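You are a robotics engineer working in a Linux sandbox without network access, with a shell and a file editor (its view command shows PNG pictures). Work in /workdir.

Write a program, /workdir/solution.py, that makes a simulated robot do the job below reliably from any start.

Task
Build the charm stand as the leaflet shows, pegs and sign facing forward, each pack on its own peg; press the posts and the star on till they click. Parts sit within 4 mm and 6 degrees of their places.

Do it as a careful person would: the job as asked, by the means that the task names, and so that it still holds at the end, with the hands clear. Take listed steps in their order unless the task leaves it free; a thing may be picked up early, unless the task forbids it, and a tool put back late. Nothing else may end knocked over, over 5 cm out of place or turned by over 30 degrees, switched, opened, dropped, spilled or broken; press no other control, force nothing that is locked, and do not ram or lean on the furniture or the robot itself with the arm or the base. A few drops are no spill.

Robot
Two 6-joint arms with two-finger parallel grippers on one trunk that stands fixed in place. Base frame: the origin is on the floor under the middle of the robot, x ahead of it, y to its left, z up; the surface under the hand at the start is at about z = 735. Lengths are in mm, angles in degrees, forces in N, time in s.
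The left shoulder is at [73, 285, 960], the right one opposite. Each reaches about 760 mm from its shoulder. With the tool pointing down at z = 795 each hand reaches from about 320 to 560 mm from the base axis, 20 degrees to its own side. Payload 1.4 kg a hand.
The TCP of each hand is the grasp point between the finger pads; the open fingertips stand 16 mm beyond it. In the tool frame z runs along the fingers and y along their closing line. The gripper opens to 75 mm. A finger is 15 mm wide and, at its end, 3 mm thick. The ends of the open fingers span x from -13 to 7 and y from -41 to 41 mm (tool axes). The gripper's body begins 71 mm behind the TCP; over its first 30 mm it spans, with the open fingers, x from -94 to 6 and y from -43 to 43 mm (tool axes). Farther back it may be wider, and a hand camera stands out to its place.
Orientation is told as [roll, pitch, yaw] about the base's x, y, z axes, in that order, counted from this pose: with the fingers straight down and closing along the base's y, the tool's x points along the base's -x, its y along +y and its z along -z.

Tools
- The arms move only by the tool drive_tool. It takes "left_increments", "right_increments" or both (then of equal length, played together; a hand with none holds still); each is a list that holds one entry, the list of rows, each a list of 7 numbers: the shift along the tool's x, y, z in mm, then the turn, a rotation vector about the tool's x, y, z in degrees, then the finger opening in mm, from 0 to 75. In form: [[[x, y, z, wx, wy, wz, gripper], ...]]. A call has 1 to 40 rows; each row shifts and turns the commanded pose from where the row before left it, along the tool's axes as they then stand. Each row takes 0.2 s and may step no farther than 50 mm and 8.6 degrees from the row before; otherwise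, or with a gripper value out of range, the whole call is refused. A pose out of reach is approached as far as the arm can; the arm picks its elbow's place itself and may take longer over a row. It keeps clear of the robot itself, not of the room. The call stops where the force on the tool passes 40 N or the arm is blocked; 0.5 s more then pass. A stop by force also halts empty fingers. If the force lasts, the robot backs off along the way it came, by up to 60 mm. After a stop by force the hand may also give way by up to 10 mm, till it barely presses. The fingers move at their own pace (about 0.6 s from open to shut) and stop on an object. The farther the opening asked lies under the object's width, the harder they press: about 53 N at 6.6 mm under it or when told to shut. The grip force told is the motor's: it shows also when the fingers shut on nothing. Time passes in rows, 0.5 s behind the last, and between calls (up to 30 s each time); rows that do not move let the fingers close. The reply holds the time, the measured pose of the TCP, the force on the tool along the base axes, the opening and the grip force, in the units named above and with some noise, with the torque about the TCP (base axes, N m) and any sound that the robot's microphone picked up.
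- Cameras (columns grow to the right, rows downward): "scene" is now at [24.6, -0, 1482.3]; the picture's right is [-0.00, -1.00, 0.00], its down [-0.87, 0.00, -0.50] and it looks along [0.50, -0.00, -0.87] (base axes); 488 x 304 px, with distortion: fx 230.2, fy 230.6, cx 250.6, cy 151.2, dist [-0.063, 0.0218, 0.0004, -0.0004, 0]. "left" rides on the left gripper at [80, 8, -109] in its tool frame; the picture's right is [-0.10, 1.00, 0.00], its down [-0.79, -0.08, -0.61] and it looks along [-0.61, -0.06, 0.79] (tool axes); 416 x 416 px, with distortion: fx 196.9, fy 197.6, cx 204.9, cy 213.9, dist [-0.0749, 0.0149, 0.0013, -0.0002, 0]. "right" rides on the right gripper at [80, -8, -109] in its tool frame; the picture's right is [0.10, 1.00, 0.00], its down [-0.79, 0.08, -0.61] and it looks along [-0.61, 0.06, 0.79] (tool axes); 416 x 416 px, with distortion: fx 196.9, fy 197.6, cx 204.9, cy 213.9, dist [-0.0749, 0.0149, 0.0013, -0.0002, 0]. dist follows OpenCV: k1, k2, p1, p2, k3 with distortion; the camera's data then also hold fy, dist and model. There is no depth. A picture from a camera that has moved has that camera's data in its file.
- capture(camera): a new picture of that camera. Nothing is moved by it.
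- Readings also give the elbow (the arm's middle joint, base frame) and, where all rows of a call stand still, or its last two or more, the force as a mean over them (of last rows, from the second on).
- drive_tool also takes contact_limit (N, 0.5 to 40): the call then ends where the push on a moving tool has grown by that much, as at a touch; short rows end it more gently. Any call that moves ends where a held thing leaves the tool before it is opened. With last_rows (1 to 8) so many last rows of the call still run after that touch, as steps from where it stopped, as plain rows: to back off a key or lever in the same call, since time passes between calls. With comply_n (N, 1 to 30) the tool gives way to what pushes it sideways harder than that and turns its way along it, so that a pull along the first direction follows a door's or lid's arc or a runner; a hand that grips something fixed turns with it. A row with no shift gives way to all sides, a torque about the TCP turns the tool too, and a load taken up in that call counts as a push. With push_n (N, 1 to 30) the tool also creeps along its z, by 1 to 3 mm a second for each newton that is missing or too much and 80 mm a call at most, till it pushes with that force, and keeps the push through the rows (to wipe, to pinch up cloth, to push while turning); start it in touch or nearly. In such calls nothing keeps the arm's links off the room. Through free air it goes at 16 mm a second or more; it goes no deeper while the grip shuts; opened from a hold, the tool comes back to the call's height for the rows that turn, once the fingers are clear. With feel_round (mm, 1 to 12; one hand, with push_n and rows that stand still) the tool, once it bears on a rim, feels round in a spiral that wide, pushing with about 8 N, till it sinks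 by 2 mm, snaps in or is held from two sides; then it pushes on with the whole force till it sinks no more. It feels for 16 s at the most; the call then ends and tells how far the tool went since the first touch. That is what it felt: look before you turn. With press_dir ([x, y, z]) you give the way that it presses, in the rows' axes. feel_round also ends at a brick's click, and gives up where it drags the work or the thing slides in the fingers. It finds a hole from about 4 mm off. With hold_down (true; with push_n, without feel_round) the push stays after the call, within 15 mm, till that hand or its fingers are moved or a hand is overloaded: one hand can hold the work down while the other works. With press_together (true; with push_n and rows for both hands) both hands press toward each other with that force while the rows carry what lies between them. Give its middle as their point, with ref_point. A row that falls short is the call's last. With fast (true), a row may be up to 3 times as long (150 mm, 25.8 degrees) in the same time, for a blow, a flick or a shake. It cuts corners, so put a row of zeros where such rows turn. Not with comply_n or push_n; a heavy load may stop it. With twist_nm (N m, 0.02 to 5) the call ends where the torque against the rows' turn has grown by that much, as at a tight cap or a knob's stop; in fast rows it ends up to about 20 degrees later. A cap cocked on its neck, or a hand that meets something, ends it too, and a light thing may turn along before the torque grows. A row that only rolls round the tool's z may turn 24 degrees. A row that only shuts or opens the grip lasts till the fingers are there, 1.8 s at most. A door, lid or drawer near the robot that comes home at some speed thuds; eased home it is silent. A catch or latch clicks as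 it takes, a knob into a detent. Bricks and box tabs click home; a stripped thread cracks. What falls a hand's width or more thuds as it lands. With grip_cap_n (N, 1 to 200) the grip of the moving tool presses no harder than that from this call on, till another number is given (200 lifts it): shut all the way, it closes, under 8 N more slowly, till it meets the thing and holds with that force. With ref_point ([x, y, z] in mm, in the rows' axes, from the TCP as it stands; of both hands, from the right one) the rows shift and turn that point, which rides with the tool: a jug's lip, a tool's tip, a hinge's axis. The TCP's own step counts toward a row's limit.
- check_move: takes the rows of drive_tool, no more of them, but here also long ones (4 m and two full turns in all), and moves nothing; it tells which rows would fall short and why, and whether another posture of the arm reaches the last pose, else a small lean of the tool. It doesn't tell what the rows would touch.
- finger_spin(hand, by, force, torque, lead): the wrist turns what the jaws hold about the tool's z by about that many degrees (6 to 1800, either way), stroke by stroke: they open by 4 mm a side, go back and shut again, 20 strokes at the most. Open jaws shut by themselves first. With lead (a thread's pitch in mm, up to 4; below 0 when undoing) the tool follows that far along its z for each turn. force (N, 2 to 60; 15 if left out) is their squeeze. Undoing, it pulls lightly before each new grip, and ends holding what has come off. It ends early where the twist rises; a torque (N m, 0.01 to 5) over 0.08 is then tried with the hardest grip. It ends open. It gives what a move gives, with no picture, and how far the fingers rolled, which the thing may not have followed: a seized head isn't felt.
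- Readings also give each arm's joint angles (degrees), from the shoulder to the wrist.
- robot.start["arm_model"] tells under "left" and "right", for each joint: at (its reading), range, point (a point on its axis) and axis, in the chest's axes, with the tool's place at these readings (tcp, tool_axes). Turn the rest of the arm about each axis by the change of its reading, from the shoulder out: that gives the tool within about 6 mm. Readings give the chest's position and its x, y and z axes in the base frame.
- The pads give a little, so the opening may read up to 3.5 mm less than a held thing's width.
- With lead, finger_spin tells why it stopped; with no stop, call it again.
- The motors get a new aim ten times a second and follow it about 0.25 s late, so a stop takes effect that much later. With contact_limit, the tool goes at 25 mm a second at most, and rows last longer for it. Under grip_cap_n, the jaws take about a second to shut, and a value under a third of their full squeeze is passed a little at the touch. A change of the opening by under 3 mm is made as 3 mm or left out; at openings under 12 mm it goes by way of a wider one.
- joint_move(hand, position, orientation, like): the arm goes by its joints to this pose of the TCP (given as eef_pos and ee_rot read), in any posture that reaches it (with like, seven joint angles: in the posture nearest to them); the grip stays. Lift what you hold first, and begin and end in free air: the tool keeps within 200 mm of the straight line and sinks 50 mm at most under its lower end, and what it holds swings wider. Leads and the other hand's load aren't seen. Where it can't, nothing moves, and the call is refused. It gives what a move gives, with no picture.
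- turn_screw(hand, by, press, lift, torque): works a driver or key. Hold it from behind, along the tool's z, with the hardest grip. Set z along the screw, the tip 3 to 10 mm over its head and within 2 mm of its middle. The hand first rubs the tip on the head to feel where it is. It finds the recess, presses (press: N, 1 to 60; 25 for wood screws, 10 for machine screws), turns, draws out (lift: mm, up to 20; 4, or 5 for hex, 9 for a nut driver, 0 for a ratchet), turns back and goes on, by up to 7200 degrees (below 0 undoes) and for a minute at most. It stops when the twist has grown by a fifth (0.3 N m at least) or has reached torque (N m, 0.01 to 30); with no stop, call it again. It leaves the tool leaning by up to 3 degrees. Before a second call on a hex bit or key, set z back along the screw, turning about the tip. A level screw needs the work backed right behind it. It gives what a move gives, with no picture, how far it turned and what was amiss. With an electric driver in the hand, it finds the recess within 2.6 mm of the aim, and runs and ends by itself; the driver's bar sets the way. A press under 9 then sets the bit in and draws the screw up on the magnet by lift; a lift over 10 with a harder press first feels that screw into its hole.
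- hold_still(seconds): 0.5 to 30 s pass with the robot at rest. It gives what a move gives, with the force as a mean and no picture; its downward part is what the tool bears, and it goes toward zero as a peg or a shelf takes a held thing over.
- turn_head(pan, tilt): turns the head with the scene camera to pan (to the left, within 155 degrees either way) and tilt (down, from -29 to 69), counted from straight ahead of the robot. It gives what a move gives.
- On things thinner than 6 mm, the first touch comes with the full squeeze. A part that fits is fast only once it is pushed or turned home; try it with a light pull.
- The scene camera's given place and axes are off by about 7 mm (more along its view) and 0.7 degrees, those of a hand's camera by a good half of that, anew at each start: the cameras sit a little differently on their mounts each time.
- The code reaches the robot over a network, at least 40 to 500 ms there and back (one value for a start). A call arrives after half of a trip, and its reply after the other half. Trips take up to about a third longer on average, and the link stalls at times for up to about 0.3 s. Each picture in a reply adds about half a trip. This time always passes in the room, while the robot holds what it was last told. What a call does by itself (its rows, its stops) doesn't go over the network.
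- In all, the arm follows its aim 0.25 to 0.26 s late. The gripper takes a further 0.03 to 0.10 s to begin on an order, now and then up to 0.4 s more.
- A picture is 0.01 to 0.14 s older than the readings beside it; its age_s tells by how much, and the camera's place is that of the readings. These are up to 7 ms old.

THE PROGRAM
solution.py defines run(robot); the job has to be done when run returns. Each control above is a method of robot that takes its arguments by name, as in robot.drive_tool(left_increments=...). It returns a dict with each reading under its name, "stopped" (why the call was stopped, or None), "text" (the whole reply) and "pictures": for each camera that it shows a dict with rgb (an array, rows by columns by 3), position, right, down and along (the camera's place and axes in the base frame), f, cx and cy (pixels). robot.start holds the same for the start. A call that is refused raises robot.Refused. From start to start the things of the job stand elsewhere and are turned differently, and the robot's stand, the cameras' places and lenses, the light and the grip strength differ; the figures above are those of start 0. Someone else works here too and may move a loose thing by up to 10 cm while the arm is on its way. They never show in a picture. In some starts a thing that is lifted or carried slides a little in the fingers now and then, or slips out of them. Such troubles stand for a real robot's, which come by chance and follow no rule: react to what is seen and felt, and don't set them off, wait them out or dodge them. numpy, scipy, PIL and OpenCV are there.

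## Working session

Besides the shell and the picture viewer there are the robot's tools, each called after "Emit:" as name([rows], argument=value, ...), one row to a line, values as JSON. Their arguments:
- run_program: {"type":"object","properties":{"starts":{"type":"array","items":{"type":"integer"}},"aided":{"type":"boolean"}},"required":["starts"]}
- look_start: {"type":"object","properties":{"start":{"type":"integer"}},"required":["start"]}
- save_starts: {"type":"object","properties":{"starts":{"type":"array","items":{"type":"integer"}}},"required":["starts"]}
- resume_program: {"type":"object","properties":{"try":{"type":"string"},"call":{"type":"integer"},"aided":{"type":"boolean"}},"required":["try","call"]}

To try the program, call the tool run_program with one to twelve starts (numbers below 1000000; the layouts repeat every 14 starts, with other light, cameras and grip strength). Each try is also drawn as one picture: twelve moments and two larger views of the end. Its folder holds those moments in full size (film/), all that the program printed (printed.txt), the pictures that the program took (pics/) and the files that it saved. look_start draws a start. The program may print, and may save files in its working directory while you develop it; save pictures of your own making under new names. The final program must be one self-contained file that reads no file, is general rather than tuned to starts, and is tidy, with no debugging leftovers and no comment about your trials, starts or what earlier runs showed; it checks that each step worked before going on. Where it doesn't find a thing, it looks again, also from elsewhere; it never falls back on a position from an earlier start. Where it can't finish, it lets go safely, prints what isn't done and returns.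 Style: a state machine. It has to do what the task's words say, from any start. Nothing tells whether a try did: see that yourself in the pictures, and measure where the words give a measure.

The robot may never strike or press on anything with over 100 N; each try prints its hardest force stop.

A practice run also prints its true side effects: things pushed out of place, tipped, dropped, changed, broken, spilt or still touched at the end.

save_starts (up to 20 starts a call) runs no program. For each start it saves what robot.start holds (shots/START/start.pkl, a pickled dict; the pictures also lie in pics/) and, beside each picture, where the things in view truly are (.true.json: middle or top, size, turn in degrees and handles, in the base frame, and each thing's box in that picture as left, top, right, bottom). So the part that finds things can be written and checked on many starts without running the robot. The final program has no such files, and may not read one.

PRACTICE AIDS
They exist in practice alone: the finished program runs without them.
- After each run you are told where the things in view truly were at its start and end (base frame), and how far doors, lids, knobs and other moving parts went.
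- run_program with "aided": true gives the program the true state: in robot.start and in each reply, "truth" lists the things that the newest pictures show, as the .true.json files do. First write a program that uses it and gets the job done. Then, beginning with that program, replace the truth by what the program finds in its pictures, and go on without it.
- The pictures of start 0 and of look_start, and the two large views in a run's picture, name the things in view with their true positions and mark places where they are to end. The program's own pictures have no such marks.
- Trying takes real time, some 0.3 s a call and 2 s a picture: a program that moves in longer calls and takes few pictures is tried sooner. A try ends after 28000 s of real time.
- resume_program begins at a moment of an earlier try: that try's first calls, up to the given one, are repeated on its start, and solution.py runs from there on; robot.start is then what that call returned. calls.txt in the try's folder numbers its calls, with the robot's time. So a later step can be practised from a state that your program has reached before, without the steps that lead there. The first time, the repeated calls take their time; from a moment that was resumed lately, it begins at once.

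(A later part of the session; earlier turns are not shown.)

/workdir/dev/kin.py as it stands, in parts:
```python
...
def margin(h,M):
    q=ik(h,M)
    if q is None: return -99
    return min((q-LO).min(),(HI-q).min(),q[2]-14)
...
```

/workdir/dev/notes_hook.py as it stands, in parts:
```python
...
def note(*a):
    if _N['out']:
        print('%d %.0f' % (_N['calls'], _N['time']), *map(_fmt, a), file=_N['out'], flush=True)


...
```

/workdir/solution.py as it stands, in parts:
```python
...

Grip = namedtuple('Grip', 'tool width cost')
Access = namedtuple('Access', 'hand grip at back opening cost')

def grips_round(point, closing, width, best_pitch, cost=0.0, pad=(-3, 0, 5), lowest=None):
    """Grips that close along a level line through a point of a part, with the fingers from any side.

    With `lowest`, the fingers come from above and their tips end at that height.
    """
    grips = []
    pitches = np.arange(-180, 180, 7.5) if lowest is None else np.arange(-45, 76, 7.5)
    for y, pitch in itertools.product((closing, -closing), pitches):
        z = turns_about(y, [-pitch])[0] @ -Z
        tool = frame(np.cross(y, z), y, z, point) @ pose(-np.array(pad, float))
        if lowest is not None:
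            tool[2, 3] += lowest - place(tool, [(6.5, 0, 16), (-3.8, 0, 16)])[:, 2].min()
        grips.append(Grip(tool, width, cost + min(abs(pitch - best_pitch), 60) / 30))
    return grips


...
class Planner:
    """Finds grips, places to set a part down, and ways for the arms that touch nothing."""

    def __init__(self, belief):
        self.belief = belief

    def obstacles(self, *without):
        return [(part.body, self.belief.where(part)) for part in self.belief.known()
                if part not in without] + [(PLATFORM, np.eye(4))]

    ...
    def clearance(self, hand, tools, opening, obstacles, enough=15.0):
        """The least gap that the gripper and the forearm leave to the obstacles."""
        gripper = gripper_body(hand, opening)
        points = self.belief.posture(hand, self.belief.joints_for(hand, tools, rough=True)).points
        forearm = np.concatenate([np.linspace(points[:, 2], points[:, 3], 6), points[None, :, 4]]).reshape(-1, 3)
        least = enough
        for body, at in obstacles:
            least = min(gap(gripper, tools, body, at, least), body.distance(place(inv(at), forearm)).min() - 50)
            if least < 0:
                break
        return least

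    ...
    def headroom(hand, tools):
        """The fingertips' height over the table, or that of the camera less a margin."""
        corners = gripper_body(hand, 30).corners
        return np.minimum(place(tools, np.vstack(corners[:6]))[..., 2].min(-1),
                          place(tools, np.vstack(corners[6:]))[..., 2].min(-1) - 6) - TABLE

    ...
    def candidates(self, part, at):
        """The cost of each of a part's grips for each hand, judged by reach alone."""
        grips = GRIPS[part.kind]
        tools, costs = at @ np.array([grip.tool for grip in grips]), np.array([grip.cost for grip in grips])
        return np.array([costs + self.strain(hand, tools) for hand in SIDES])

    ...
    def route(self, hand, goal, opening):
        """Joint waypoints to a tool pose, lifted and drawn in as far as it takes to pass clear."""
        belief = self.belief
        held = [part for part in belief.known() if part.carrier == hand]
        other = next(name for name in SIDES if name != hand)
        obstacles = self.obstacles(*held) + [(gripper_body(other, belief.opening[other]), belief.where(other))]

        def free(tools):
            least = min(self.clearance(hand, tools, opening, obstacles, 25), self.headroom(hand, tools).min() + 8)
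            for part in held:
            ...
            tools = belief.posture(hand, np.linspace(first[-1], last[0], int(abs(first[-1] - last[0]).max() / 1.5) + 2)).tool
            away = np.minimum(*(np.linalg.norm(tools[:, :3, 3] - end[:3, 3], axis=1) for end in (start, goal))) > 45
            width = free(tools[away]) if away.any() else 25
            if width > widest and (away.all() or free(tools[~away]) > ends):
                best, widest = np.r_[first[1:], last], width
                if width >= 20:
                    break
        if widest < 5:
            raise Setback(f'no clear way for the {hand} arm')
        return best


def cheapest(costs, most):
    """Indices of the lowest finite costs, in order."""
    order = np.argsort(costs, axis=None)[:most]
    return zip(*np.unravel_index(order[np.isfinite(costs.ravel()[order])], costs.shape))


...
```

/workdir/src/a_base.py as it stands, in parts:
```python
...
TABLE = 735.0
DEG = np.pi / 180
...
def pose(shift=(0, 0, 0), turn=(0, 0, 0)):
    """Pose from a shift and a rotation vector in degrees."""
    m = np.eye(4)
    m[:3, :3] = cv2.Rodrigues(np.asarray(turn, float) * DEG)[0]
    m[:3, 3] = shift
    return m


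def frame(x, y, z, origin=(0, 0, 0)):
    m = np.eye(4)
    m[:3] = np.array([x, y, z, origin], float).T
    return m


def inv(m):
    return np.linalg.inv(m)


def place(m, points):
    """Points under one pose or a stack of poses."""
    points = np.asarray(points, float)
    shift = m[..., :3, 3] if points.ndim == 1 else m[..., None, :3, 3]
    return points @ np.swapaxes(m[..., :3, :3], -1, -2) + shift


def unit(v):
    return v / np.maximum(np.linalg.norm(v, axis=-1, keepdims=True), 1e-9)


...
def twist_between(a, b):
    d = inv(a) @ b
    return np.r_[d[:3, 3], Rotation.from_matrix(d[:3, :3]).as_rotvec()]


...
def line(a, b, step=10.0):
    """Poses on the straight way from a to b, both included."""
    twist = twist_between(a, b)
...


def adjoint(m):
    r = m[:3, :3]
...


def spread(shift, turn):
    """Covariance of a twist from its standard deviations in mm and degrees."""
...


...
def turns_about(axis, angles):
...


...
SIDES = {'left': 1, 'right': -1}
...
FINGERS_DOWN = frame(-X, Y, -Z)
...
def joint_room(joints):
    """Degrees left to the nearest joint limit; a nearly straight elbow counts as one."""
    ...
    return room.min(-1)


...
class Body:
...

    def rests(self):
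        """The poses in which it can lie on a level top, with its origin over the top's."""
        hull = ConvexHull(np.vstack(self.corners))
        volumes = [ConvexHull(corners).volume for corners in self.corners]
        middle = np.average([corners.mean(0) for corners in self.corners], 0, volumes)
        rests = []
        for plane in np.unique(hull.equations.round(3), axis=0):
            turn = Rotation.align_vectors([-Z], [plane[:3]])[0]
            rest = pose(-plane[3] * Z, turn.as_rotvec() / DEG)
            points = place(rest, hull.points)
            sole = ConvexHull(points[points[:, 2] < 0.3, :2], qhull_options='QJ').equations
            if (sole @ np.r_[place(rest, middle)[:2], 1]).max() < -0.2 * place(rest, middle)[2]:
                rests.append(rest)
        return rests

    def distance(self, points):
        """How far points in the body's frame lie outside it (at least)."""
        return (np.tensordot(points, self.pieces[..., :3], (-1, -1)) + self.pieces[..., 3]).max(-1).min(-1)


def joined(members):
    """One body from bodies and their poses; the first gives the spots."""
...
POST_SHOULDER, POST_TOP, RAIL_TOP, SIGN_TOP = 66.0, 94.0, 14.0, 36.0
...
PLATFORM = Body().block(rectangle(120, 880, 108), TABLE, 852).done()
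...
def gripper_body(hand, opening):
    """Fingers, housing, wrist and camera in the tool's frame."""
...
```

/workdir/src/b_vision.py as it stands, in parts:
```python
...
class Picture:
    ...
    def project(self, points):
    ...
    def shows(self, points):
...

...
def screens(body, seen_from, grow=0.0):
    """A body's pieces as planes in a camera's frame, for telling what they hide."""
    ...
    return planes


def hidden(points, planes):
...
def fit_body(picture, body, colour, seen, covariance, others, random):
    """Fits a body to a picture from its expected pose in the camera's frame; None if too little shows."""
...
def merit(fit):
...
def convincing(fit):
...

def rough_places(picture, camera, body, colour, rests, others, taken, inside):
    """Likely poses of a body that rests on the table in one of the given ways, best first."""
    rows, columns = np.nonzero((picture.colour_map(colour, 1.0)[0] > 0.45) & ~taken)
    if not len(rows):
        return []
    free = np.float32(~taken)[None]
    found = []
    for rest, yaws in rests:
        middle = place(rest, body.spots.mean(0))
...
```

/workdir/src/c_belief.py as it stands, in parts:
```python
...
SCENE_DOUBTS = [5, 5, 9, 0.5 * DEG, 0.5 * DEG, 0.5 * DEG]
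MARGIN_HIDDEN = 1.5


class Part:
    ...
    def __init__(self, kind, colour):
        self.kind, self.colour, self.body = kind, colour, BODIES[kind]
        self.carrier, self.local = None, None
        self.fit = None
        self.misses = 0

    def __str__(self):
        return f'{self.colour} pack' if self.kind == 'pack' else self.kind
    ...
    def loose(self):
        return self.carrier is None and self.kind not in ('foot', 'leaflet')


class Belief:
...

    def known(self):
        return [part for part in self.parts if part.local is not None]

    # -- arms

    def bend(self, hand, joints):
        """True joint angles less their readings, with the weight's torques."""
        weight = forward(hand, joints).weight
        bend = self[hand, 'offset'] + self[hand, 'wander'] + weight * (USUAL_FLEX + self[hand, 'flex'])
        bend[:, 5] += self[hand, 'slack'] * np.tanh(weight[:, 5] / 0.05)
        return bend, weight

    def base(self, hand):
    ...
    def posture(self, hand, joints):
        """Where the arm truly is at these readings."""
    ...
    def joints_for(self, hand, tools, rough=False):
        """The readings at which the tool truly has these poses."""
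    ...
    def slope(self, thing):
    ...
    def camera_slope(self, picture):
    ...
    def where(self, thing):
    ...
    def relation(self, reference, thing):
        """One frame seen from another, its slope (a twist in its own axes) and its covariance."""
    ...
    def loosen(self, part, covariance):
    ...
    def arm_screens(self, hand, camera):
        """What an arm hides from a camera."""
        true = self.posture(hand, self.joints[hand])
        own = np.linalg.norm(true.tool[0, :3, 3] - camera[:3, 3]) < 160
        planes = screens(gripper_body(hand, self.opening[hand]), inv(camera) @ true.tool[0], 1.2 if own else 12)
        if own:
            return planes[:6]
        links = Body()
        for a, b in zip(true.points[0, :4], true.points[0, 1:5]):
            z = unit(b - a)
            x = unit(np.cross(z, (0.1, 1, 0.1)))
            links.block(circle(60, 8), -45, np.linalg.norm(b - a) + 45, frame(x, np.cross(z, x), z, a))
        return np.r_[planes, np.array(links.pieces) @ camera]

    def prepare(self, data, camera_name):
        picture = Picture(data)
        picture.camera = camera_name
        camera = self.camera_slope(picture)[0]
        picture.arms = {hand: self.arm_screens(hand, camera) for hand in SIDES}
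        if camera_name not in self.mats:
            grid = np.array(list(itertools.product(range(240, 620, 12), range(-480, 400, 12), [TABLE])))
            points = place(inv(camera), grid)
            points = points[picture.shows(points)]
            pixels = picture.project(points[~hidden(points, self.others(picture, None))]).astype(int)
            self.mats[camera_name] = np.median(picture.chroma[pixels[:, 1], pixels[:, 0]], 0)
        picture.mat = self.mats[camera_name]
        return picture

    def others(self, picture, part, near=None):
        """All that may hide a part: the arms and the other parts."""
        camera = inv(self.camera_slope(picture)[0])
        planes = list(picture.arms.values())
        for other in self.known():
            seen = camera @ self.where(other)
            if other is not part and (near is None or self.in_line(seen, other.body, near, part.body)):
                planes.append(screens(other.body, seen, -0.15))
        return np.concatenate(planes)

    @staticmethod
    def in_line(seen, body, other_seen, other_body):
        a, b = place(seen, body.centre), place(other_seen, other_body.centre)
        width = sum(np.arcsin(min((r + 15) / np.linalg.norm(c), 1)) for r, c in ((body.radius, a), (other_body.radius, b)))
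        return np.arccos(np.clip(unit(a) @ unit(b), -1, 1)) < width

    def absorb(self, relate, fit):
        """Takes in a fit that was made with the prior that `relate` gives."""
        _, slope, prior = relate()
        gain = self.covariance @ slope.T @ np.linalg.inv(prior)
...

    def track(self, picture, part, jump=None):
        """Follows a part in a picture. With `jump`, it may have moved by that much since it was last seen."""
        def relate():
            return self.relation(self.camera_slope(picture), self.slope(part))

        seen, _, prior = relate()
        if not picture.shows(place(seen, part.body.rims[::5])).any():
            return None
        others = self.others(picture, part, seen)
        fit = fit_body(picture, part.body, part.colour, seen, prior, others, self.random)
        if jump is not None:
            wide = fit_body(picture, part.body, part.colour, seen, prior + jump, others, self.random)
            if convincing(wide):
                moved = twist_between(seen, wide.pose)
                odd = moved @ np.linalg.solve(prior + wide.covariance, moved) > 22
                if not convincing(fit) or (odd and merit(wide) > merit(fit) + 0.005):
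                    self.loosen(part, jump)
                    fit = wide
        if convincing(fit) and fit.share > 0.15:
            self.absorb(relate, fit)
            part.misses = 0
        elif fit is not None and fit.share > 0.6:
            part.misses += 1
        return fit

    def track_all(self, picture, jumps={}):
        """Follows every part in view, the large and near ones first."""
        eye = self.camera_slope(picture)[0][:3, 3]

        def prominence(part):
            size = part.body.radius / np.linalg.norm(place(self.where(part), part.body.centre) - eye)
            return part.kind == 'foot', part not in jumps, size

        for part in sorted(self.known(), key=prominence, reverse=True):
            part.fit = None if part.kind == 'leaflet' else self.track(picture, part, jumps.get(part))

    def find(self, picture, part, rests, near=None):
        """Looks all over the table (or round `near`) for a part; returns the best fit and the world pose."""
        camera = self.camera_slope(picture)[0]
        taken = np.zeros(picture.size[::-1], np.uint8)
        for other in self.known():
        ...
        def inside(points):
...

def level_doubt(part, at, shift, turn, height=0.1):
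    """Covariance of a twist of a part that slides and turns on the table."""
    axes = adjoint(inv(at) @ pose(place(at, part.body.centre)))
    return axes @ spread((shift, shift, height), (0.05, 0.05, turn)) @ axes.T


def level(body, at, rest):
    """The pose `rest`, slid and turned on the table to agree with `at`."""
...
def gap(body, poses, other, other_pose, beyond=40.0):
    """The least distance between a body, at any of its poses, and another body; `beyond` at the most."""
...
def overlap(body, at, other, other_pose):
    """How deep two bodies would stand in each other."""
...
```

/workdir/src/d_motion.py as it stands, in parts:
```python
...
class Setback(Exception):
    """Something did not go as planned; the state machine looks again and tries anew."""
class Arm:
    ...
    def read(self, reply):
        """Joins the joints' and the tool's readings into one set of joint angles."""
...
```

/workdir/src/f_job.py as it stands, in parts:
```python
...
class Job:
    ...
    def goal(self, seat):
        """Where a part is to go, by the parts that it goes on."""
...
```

```bash
cd /workdir && python3 - <<'E'
import re
s=open('src/a_base.py').read()
a=s.index('    def rests(self):');b=s.index('    def distance(self, points):')
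s=s[:a]+'''    def resting(self, turn):
        """The pose in which it lies on a level top when turned over like that."""
        return pose(-place(pose(turn=turn), self.rims)[:, 2].min() * Z, turn)

'''+s[b:]
open('src/a_base.py','w').write(s)

s=open('src/c_belief.py').read()
s=s.replace('''        self.fit = None
        self.misses = 0
''','''        self.fit = None
        self.misses = 0
        self.seat = None
''')
s=s.replace('''        return self.carrier is None and self.kind not in ('foot', 'leaflet')
''','''        return self.seat is None and self.carrier not in SIDES and self.kind not in ('foot', 'leaflet')
''')
s=s.replace("return planes[:6]","return planes[:8]")
s=s.replace('MARGIN_HIDDEN = 1.5\n','')
s=s.replace('''    def known(self):
        return [part for part in self.parts if part.local is not None]
''','''    def known(self):
        return [part for part in self.parts if part.local is not None]

    def forget(self, part):
        part.carrier = part.local = part.seat = None

    def whole(self, part):
        """A part with all that is built on it: their list, and the body of the rigid ones among them."""
        riders = [rider for rider in self.known() if rider.carrier is part]
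        rigid = [rider for rider in riders if rider.seat and rider.kind != 'pack']
        return [part] + rigid, joined([(part.body, np.eye(4))] + [(r.body, r.local) for r in rigid]) if rigid else part.body
''')
a=s.index('    def others(self');b=s.index('    @staticmethod\n    def in_line')
s=s[:a]+'''    def others(self, picture, without, body=None, near=None):
        """All that may hide a body that is seen at `near`: the arms and the other parts."""
        camera = inv(self.camera_slope(picture)[0])
        planes = list(picture.arms.values())
        for other in self.known():
            seen = camera @ self.where(other)
            if other not in without and (body is None or self.in_line(seen, other.body, near, body)):
                planes.append(screens(other.body, seen, -0.15))
        return np.concatenate(planes)

'''+s[b:]
s=s.replace("self.others(picture, None))","self.others(picture, []))")
a=s.index('    def track(self');b=s.index('def level_doubt')
s=s[:a]+'''    def track(self, picture, part, jump=None):
        """Follows a part in a picture. With `jump`, it may have moved by that much since it was last seen."""
        def relate():
            return self.relation(self.camera_slope(picture), self.slope(part))

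        seen, _, prior = relate()
        members, body = self.whole(part) if jump is not None else ([part], part.body)
        if not picture.shows(place(seen, body.rims[::5])).any():
            return None
        others = self.others(picture, members, body, seen)
        fit = fit_body(picture, body, part.colour, seen, prior, others, self.random)
        if jump is None and part.loose and fit is not None and fit.share > 0.5 and fit.edges < 0.72:
            jump = level_doubt(part, self.where(part), 5, 18)
        if jump is not None:
            wide = fit_body(picture, body, part.colour, seen, prior + jump, others, self.random)
            if convincing(wide):
                moved = twist_between(seen, wide.pose)
                odd = moved @ np.linalg.solve(prior + wide.covariance, moved) > 22
                if not convincing(fit) or (odd and wide.edges > fit.edges + 0.02):
                    note('   jump', part, moved[:3], moved[3:] / DEG, fit and fit.edges, wide.edges)  # dev
                    self.loosen(part, jump)
                    fit = wide
        if convincing(fit) and fit.share > 0.12:
            self.absorb(relate, fit)
            part.misses = 0
            if len(members) > 1:
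                self.loosen(part, level_doubt(part, self.where(part), 0.5, 0.2, 0.01))
                self.track(picture, part)
        elif fit is not None and fit.share > 0.6:
            part.misses += 1
        return fit

    def track_all(self, picture, jumps):
        """Follows every part in view: the stand first, then the large and near ones."""
        eye = self.camera_slope(picture)[0][:3, 3]

        def prominence(part):
            size = part.body.radius / np.linalg.norm(place(self.where(part), part.body.centre) - eye)
            return part.kind == 'foot', part not in jumps, size

        for part in sorted(self.known(), key=prominence, reverse=True):
            part.fit = None if part.kind == 'leaflet' else self.track(picture, part, jumps.get(part))

    def find(self, picture, part, rests, inside):
        """Looks for a part wherever `inside` allows; returns the best fit and its pose in the world."""
        camera = self.camera_slope(picture)[0]
        members, body = self.whole(part)
        rest = [other for other in self.known() if part not in (other, other.carrier)]
        taken = np.zeros(picture.size[::-1], np.uint8)
        for other in rest:
            for corners in other.body.corners:
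                points = place(inv(camera) @ self.where(other), corners)
                if points[:, 2].min() > 10:
                    cv2.fillConvexPoly(taken, cv2.convexHull(np.int32(picture.project(points).round())), 1)

        def open_to_view(points):
            keep = inside(points)
            keep[keep] = ~hidden(place(inv(camera), points[keep]), np.concatenate(list(picture.arms.values())))
            return keep

        def worth(fit):
            return merit(fit) - (0.25 * (1 - fit.share) if fit else 0)

        best = None, None
        for rough in rough_places(picture, camera, body, part.colour, rests, taken > 0, open_to_view):
            if part.kind != 'leaflet' and any(overlap(body, rough, other.body, self.where(other)) > 6 for other in rest):
                continue
            seen = inv(camera) @ rough
            others = self.others(picture, set(self.parts) - set(rest), body, seen)
            fit = fit_body(picture, body, part.colour, seen, level_doubt(part, rough, 3, 6, 1.5), others, self.random)
            if fit is not None and fit.share > 0.35 and worth(fit) > worth(best[0]):
                best = fit, level(part.body, camera @ fit.pose, rough)
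        return best


'''+s[b:]
s=s.replace('''    axes = adjoint(inv(at) @ pose(place(at, part.body.centre)))
    return axes @ spread((shift, shift, height), (0.05, 0.05, turn)) @ axes.T
''','''    return doubt_along(inv(at) @ pose(place(at, part.body.centre)), (shift, shift, height), (height / 2, height / 2, turn))
''')
s=s.replace('''def level_doubt(''','''def doubt_along(axes, shift, turn):
    """Covariance of a twist from its deviations along and about other axes."""
    return adjoint(axes) @ spread(shift, turn) @ adjoint(axes).T


def level_doubt(''')
s=s.replace("(height / 2, height / 2, turn)","(0.05, 0.05, turn)").replace("0.5, 0.2, 0.01))","0.5, 0.2))")
open('src/c_belief.py','w').write(s)
s=open('src/b_vision.py').read()
s=s.replace("def rough_places(picture, camera, body, colour, rests, others, taken, inside):","def rough_places(picture, camera, body, colour, rests, taken, inside):")
open('src/b_vision.py','w').write(s)
E
cat > src/e_plan.py <<'E'
from d_motion import *  # dev


# ---------------------------------------------------------------- planning

Grip = namedtuple('Grip', 'tool width cost')
# A place where a part is taken or left, the way it comes by, and the foot's pose if it is pressed on there.
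Spot = namedtuple('Spot', 'at way obstacles footing', defaults=[None])
Access = namedtuple('Access', 'hand grip at back opening cost')


def grips_round(point, closing, width, best_pitch, cost=0.0, pad=(-3, 0, 5), lowest=None):
    """Grips that close along a level line through a point of a part, with the fingers from any side.

    With `lowest`, the fingers come from above and their tips end at that height.
    """
    grips = []
    pitches = np.arange(-180, 180, 7.5) if lowest is None else np.arange(-45, 76, 7.5)
    for y, pitch in itertools.product((closing, -closing), pitches):
        z = turns_about(y, [-pitch])[0] @ -Z
        tool = frame(np.cross(y, z), y, z, point) @ pose(-np.array(pad, float))
        if lowest is not None:
            tool[2, 3] += lowest - place(tool, [(6.5, 0, 16), (-3.8, 0, 16)])[:, 2].min()
        grips.append(Grip(tool, width, cost + min(abs(pitch - best_pitch), 60) / 30))
    return grips


GRIPS = {
    'post': [grip for closing in (X, Y) for grip in grips_round((0, 0, 42), closing, 22, 25)
             + grips_round((0, 0, 56), closing, 22, 25, 0.5) + grips_round((0, 0, 0), closing, 10, 25, 2, lowest=70)],
    'pack': grips_round((0, 0, 22), Y, 40, 35) + grips_round((0, 0, 32), Y, 40, 35, 0.5)
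            + grips_round((0, 0, 31), X, 18, 20, 1) + grips_round((0, 0, 0), X, 2.6, 20, 2.5, lowest=47),
    'rail': [grip for y in (-33, 33) for grip in grips_round((0, y, 0), X, 22, 30, 0, (0, 0, 10), lowest=3)]
            + grips_round((0, 33, 7), X, 22, 180, 1, (0, 0, 12)),
    'sign': [grip for y, cost in ((0, 0), (-30, 1.5), (30, 1.5)) for grip in grips_round((0, y, 21), X, 20, 30, cost)]
            + [grip for closing in turns_about(Z, np.arange(0, 180, 30)) @ Y
               for grip in grips_round((0, 0, 0), closing, 5.4, 55, 3, (3.5, 0, 12), lowest=SIGN_TOP + 1.7)],
    'star': grips_round((0, 0, 0), X, 8, 30, 0, lowest=15) + grips_round((0, 0, 25), Y, 32.4, 30, 0.5),
}
SYMMETRIES = {'post': [pose(turn=angle * Z) for angle in (0, 90, 180, 270)]}
PARKED = {hand: pose((230, 480 * side, 970)) @ FINGERS_DOWN for hand, side in SIDES.items()}
LIFT = 30 * Z
OVER_ALL = POST_TOP + 12  # what travels this high passes over any loose part, seen or not


def alike(part, at):
    """The poses that look the same as this one."""
    return [at @ turn for turn in SYMMETRIES.get(part.kind, [np.eye(4)])]


class Planner:
    """Finds grips, places to set a part down, and ways for the arms that touch nothing."""

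    def __init__(self, belief):
        self.belief = belief
        self.failures = []

    def obstacles(self, *without):
        return [(part.body, self.belief.where(part)) for part in self.belief.known()
                if part not in without] + [(PLATFORM, np.eye(4))]

    def room(self, hand, tools):
        return joint_room(self.belief.joints_for(hand, tools, rough=True))

    def clearance(self, hand, tools, opening, obstacles, enough=15.0):
        """The least gap that the gripper and the forearm leave to the obstacles."""
        gripper = gripper_body(hand, opening)
        points = self.belief.posture(hand, self.belief.joints_for(hand, tools, rough=True)).points
        forearm = np.concatenate([np.linspace(points[:, 2], points[:, 3], 6), points[None, :, 4]]).reshape(-1, 3)
        least = enough
        for body, at in obstacles:
            least = min(gap(gripper, tools, body, at, least), body.distance(place(inv(at), forearm)).min() - 50)
            if least < 0:
                break
        return least

    @staticmethod
    def headroom(hand, tools):
        """The fingertips' height over the table, or that of the camera less a margin."""
        corners = gripper_body(hand, 30).corners
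        return np.minimum(place(tools, np.vstack(corners[:6]))[..., 2].min(-1),
                          place(tools, np.vstack(corners[6:]))[..., 2].min(-1) - 6) - TABLE

    def strain(self, hand, tools, footing=None):
        """A cost for tool poses near the arm's limits or like one that failed; infinite for those out of reach."""
        tools = np.reshape(tools, (-1, 4, 4))
        joints = self.belief.joints_for(hand, tools, rough=True)
        room = joint_room(joints)
        cost = np.maximum(12 - room, 0) / 5
        for failed in (tool for name, tool in self.failures if name == hand):
            cost += 1.5 * ((np.linalg.norm(tools[:, :3, 3] - failed[:3, 3], axis=1) < 25)
                           & ((tools[:, :3, :3] * failed[:3, :3]).sum((1, 2)) > 1 + 2 * np.cos(12 * DEG)))
        if footing is not None:
            # The soft wrist presses along the line from itself to the fingers; off the foot, that tips the stand.
            push = unit(tools[:, :3, 3] - self.belief.posture(hand, joints).points[:, 3])
            lands = place(inv(footing), tools[:, :3, 3] + push * (tools[:, 2:3, 3] - TABLE) / np.maximum(-push[:, 2:], 0.1))
            cost += np.maximum(abs(lands[:, :2]) - (40, 120), 0).max(1) / 20 + 6 * (1 + push[:, 2])
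        return np.where((room > 2) & (self.headroom(hand, tools) > 2), cost, np.inf)

    def access(self, hand, part, grip, spot):
        """How a grip on a part can be taken or given up at a spot; None if it can't."""
        tool = spot.at @ grip.tool
        carried = line(tool, pose(spot.way) @ tool, 15)
        strain = self.strain(hand, tool, spot.footing)[0]
        if np.isinf(strain) or self.room(hand, carried).min() < 1:
            return None
        loaded = self.clearance(hand, carried, grip.width, spot.obstacles)
        if loaded < 3:
            return None
        best = None
        for spare, (along, up) in itertools.product((20, 12, 8), ((40, 15), (0, 45), (45, 0))):
            back, opening = up * Z - along * tool[:3, 2], min(grip.width + spare, 75)
            empty = line(tool, pose(back) @ tool, 12)
            if self.room(hand, empty).min() < 1 or gap(gripper_body(hand, opening), empty, part.body, spot.at, 2) < 1:
                continue
            free = min(loaded, self.clearance(hand, empty, opening, spot.obstacles, loaded))
            cost = grip.cost + strain + max(10 - free, 0) / 3 + (20 - spare) ** 2 / 100
            if free >= 2.5 and (best is None or cost < best.cost):
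                best = Access(hand, grip, spot.at, back, opening, cost)
                if free >= min(loaded, 10):
                    break
        return best

    def candidates(self, part, spot):
        """The cost of each of a part's grips for each hand, judged by reach alone."""
        grips = GRIPS[part.kind]
        tools, costs = spot.at @ np.array([grip.tool for grip in grips]), np.array([grip.cost for grip in grips])
        return np.array([costs + self.strain(hand, tools, spot.footing) for hand in SIDES])

    def accesses(self, part, spots, most):
        """The best few ways to hold a part at any of these spots."""
        found = []
        for spot, hand, grip in cheapest(np.array([self.candidates(part, spot) for spot in spots]), 300):
            access = self.access(list(SIDES)[hand], part, GRIPS[part.kind][grip], spots[spot])
            if access and len(found := found + [access]) == most:
                break
        return sorted(found, key=lambda access: access.cost)

    def direct(self, part, start, goal):
        """The best pair of accesses that takes a part from one spot to another in one grip."""
        goals = [goal._replace(at=at) for at in alike(part, goal.at)]
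        costs = self.candidates(part, start) + np.array([self.candidates(part, spot) for spot in goals])
        best, least = None, np.inf
        for spot, hand, grip in cheapest(costs, 150):
            if costs[spot, hand, grip] >= least - 0.3:
                break
            hand, grip = list(SIDES)[hand], GRIPS[part.kind][grip]
            take = self.access(hand, part, grip, start)
            leave = take and self.access(hand, part, grip, goals[spot])
            if leave and take.cost + leave.cost < least:
                best, least = (take, leave), take.cost + leave.cost
        return best

    def free_places(self, part, obstacles, near):
        """Upright poses on the bare table, with a cost for being crowded or far off."""
        yaws = range(0, 360, 20) if part.kind == 'post' else range(-60, 61, 20)
        places = np.array([pose((x, y, TABLE), yaw * Z) for x in range(240, 620, 30) for y in range(-510, 511, 30)
                           for yaw in yaws])
        rims = part.body.rims[part.body.rims[:, 2] < 12]
        points = place(places, rims[::max(len(rims) // 40, 1)])
        room = np.full(len(places), 60.0)
        for body, at in obstacles:
            close = body.distance(place(inv(at), places[:, :3, 3])) < part.body.radius + 60
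            if close.any():
                room[close] = np.minimum(room[close], body.distance(place(inv(at), points[close])).min(1))
        cost = (60 - room) / 25 + np.linalg.norm(places[:, :3, 3] - near[:3, 3], axis=1) / 200
        return places[room > 18], cost[room > 18]

    def put_aside(self, part, takes, obstacles, onward=(), later=()):
        """One of `takes` and an access that sets the part down, where a grip of `onward` can take it again."""
        places, crowding = self.free_places(part, [*obstacles, *later], self.belief.where(part))
        if not takes or not len(places):
            return None
        first = np.array([take.cost + self.strain(take.hand, places @ take.grip.tool) for take in takes])
        second = np.array([end.cost + self.strain(end.hand, places @ end.grip.tool) for end in onward] or [0 * crowding])
        costs = first + second.min(0) + crowding
        best, least, again = None, np.inf, {}
        for take, index in cheapest(costs, 400):
            if costs[take, index] > least - 0.5:
                break
            if onward and index not in again:
                options = (self.access(onward[i].hand, part, onward[i].grip, Spot(places[index], LIFT, later))
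                           for i, in cheapest(second[:, index], 2))
                again[index] = next(filter(None, options), None)
            if onward and not again[index]:
                continue
            leave = self.access(takes[take].hand, part, takes[take].grip, Spot(places[index], LIFT, obstacles))
            if leave:
                cost = costs[take, index] + sum(one.cost - one.grip.cost for one in (leave, again.get(index)) if one) / 2
                if cost < least:
                    best, least = (takes[take], leave), cost
        return best

    def relay(self, part, start, goal, later):
        """A pair of accesses that sets a part down where another grip can take it on to its goal."""
        onward = self.accesses(part, [goal._replace(at=at) for at in alike(part, goal.at)], 6)
        return onward and self.put_aside(part, self.accesses(part, [start], 10), start.obstacles, onward, later)

    def route(self, hand, goal, opening):
        """Joint waypoints to a tool pose, lifted and drawn in as far as it takes to pass clear."""
        belief = self.belief
        held = [part for part in belief.known() if part.carrier == hand]
        other = next(name for name in SIDES if name != hand)
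        obstacles = self.obstacles(*held) + [(gripper_body(other, belief.opening[other]), belief.where(other))]

        def height(tools):
            return min([self.headroom(hand, tools).min()]
                       + [place(tools @ part.local, part.body.rims[::7])[..., 2].min() - TABLE for part in held])

        def free(tools):
            return min(self.clearance(hand, tools, opening, obstacles, 25), height(tools) + 8,
                       *(gap(part.body, tools @ part.local, body, at, 25) for part in held for body, at in obstacles))

        def detours(tool):
            """Ways out from a pose that are no tighter than the pose itself, with their lengths."""
            inward = unit(((60, 300 * SIDES[hand], 0) - tool[:3, 3]) * (1, 1, 0))
            ways = [(0, tool[None])]
            for up, back in itertools.product((0, 30, 60, 100, 150, 220), (0, 50, 110)):
                tools = line(tool, pose(up * Z + back * inward) @ tool, 12)
                if up + back and self.room(hand, tools[1:]).min() > 1 and free(tools[1:]) > tightest:
                    ways.append((np.hypot(up, 1.5 * back), tools))
            return ways

        start = belief.where(hand)
        tightest = min(free(start[None]), free(goal[None]), 15) - 1.5
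        best, widest = None, 0
        for (_, out), (_, back) in sorted(itertools.product(detours(start), detours(goal)), key=lambda p: p[0][0] + p[1][0]):
            first, last = belief.joints_for(hand, out), belief.joints_for(hand, back[::-1])
            tools = belief.posture(hand, np.linspace(first[-1], last[0], int(abs(first[-1] - last[0]).max() / 1.5) + 2)).tool
            away = np.minimum(*(np.linalg.norm((tools[:, :3, 3] - end[:3, 3])[:, :2], axis=1) for end in (start, goal))) > 35
            width = max(height(tools[away]) - OVER_ALL + 20, 8) if away.any() else 25
            if width > widest and away.any():
                width = min(width, free(tools[away]))
            if width > widest and (away.all() or free(tools[~away]) > tightest):
                best, widest = np.r_[first[1:], last], width
                if width >= 20:
                    break
        if widest < 5:
            raise Setback(f'no clear way for the {hand} arm')
        return best


def cheapest(costs, most):
    """Indices of the lowest finite costs, in order."""
    order = np.argsort(costs, axis=None)[:most]
    return zip(*np.unravel_index(order[np.isfinite(costs.ravel()[order])], costs.shape))
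E
```

```text
(no output)
```

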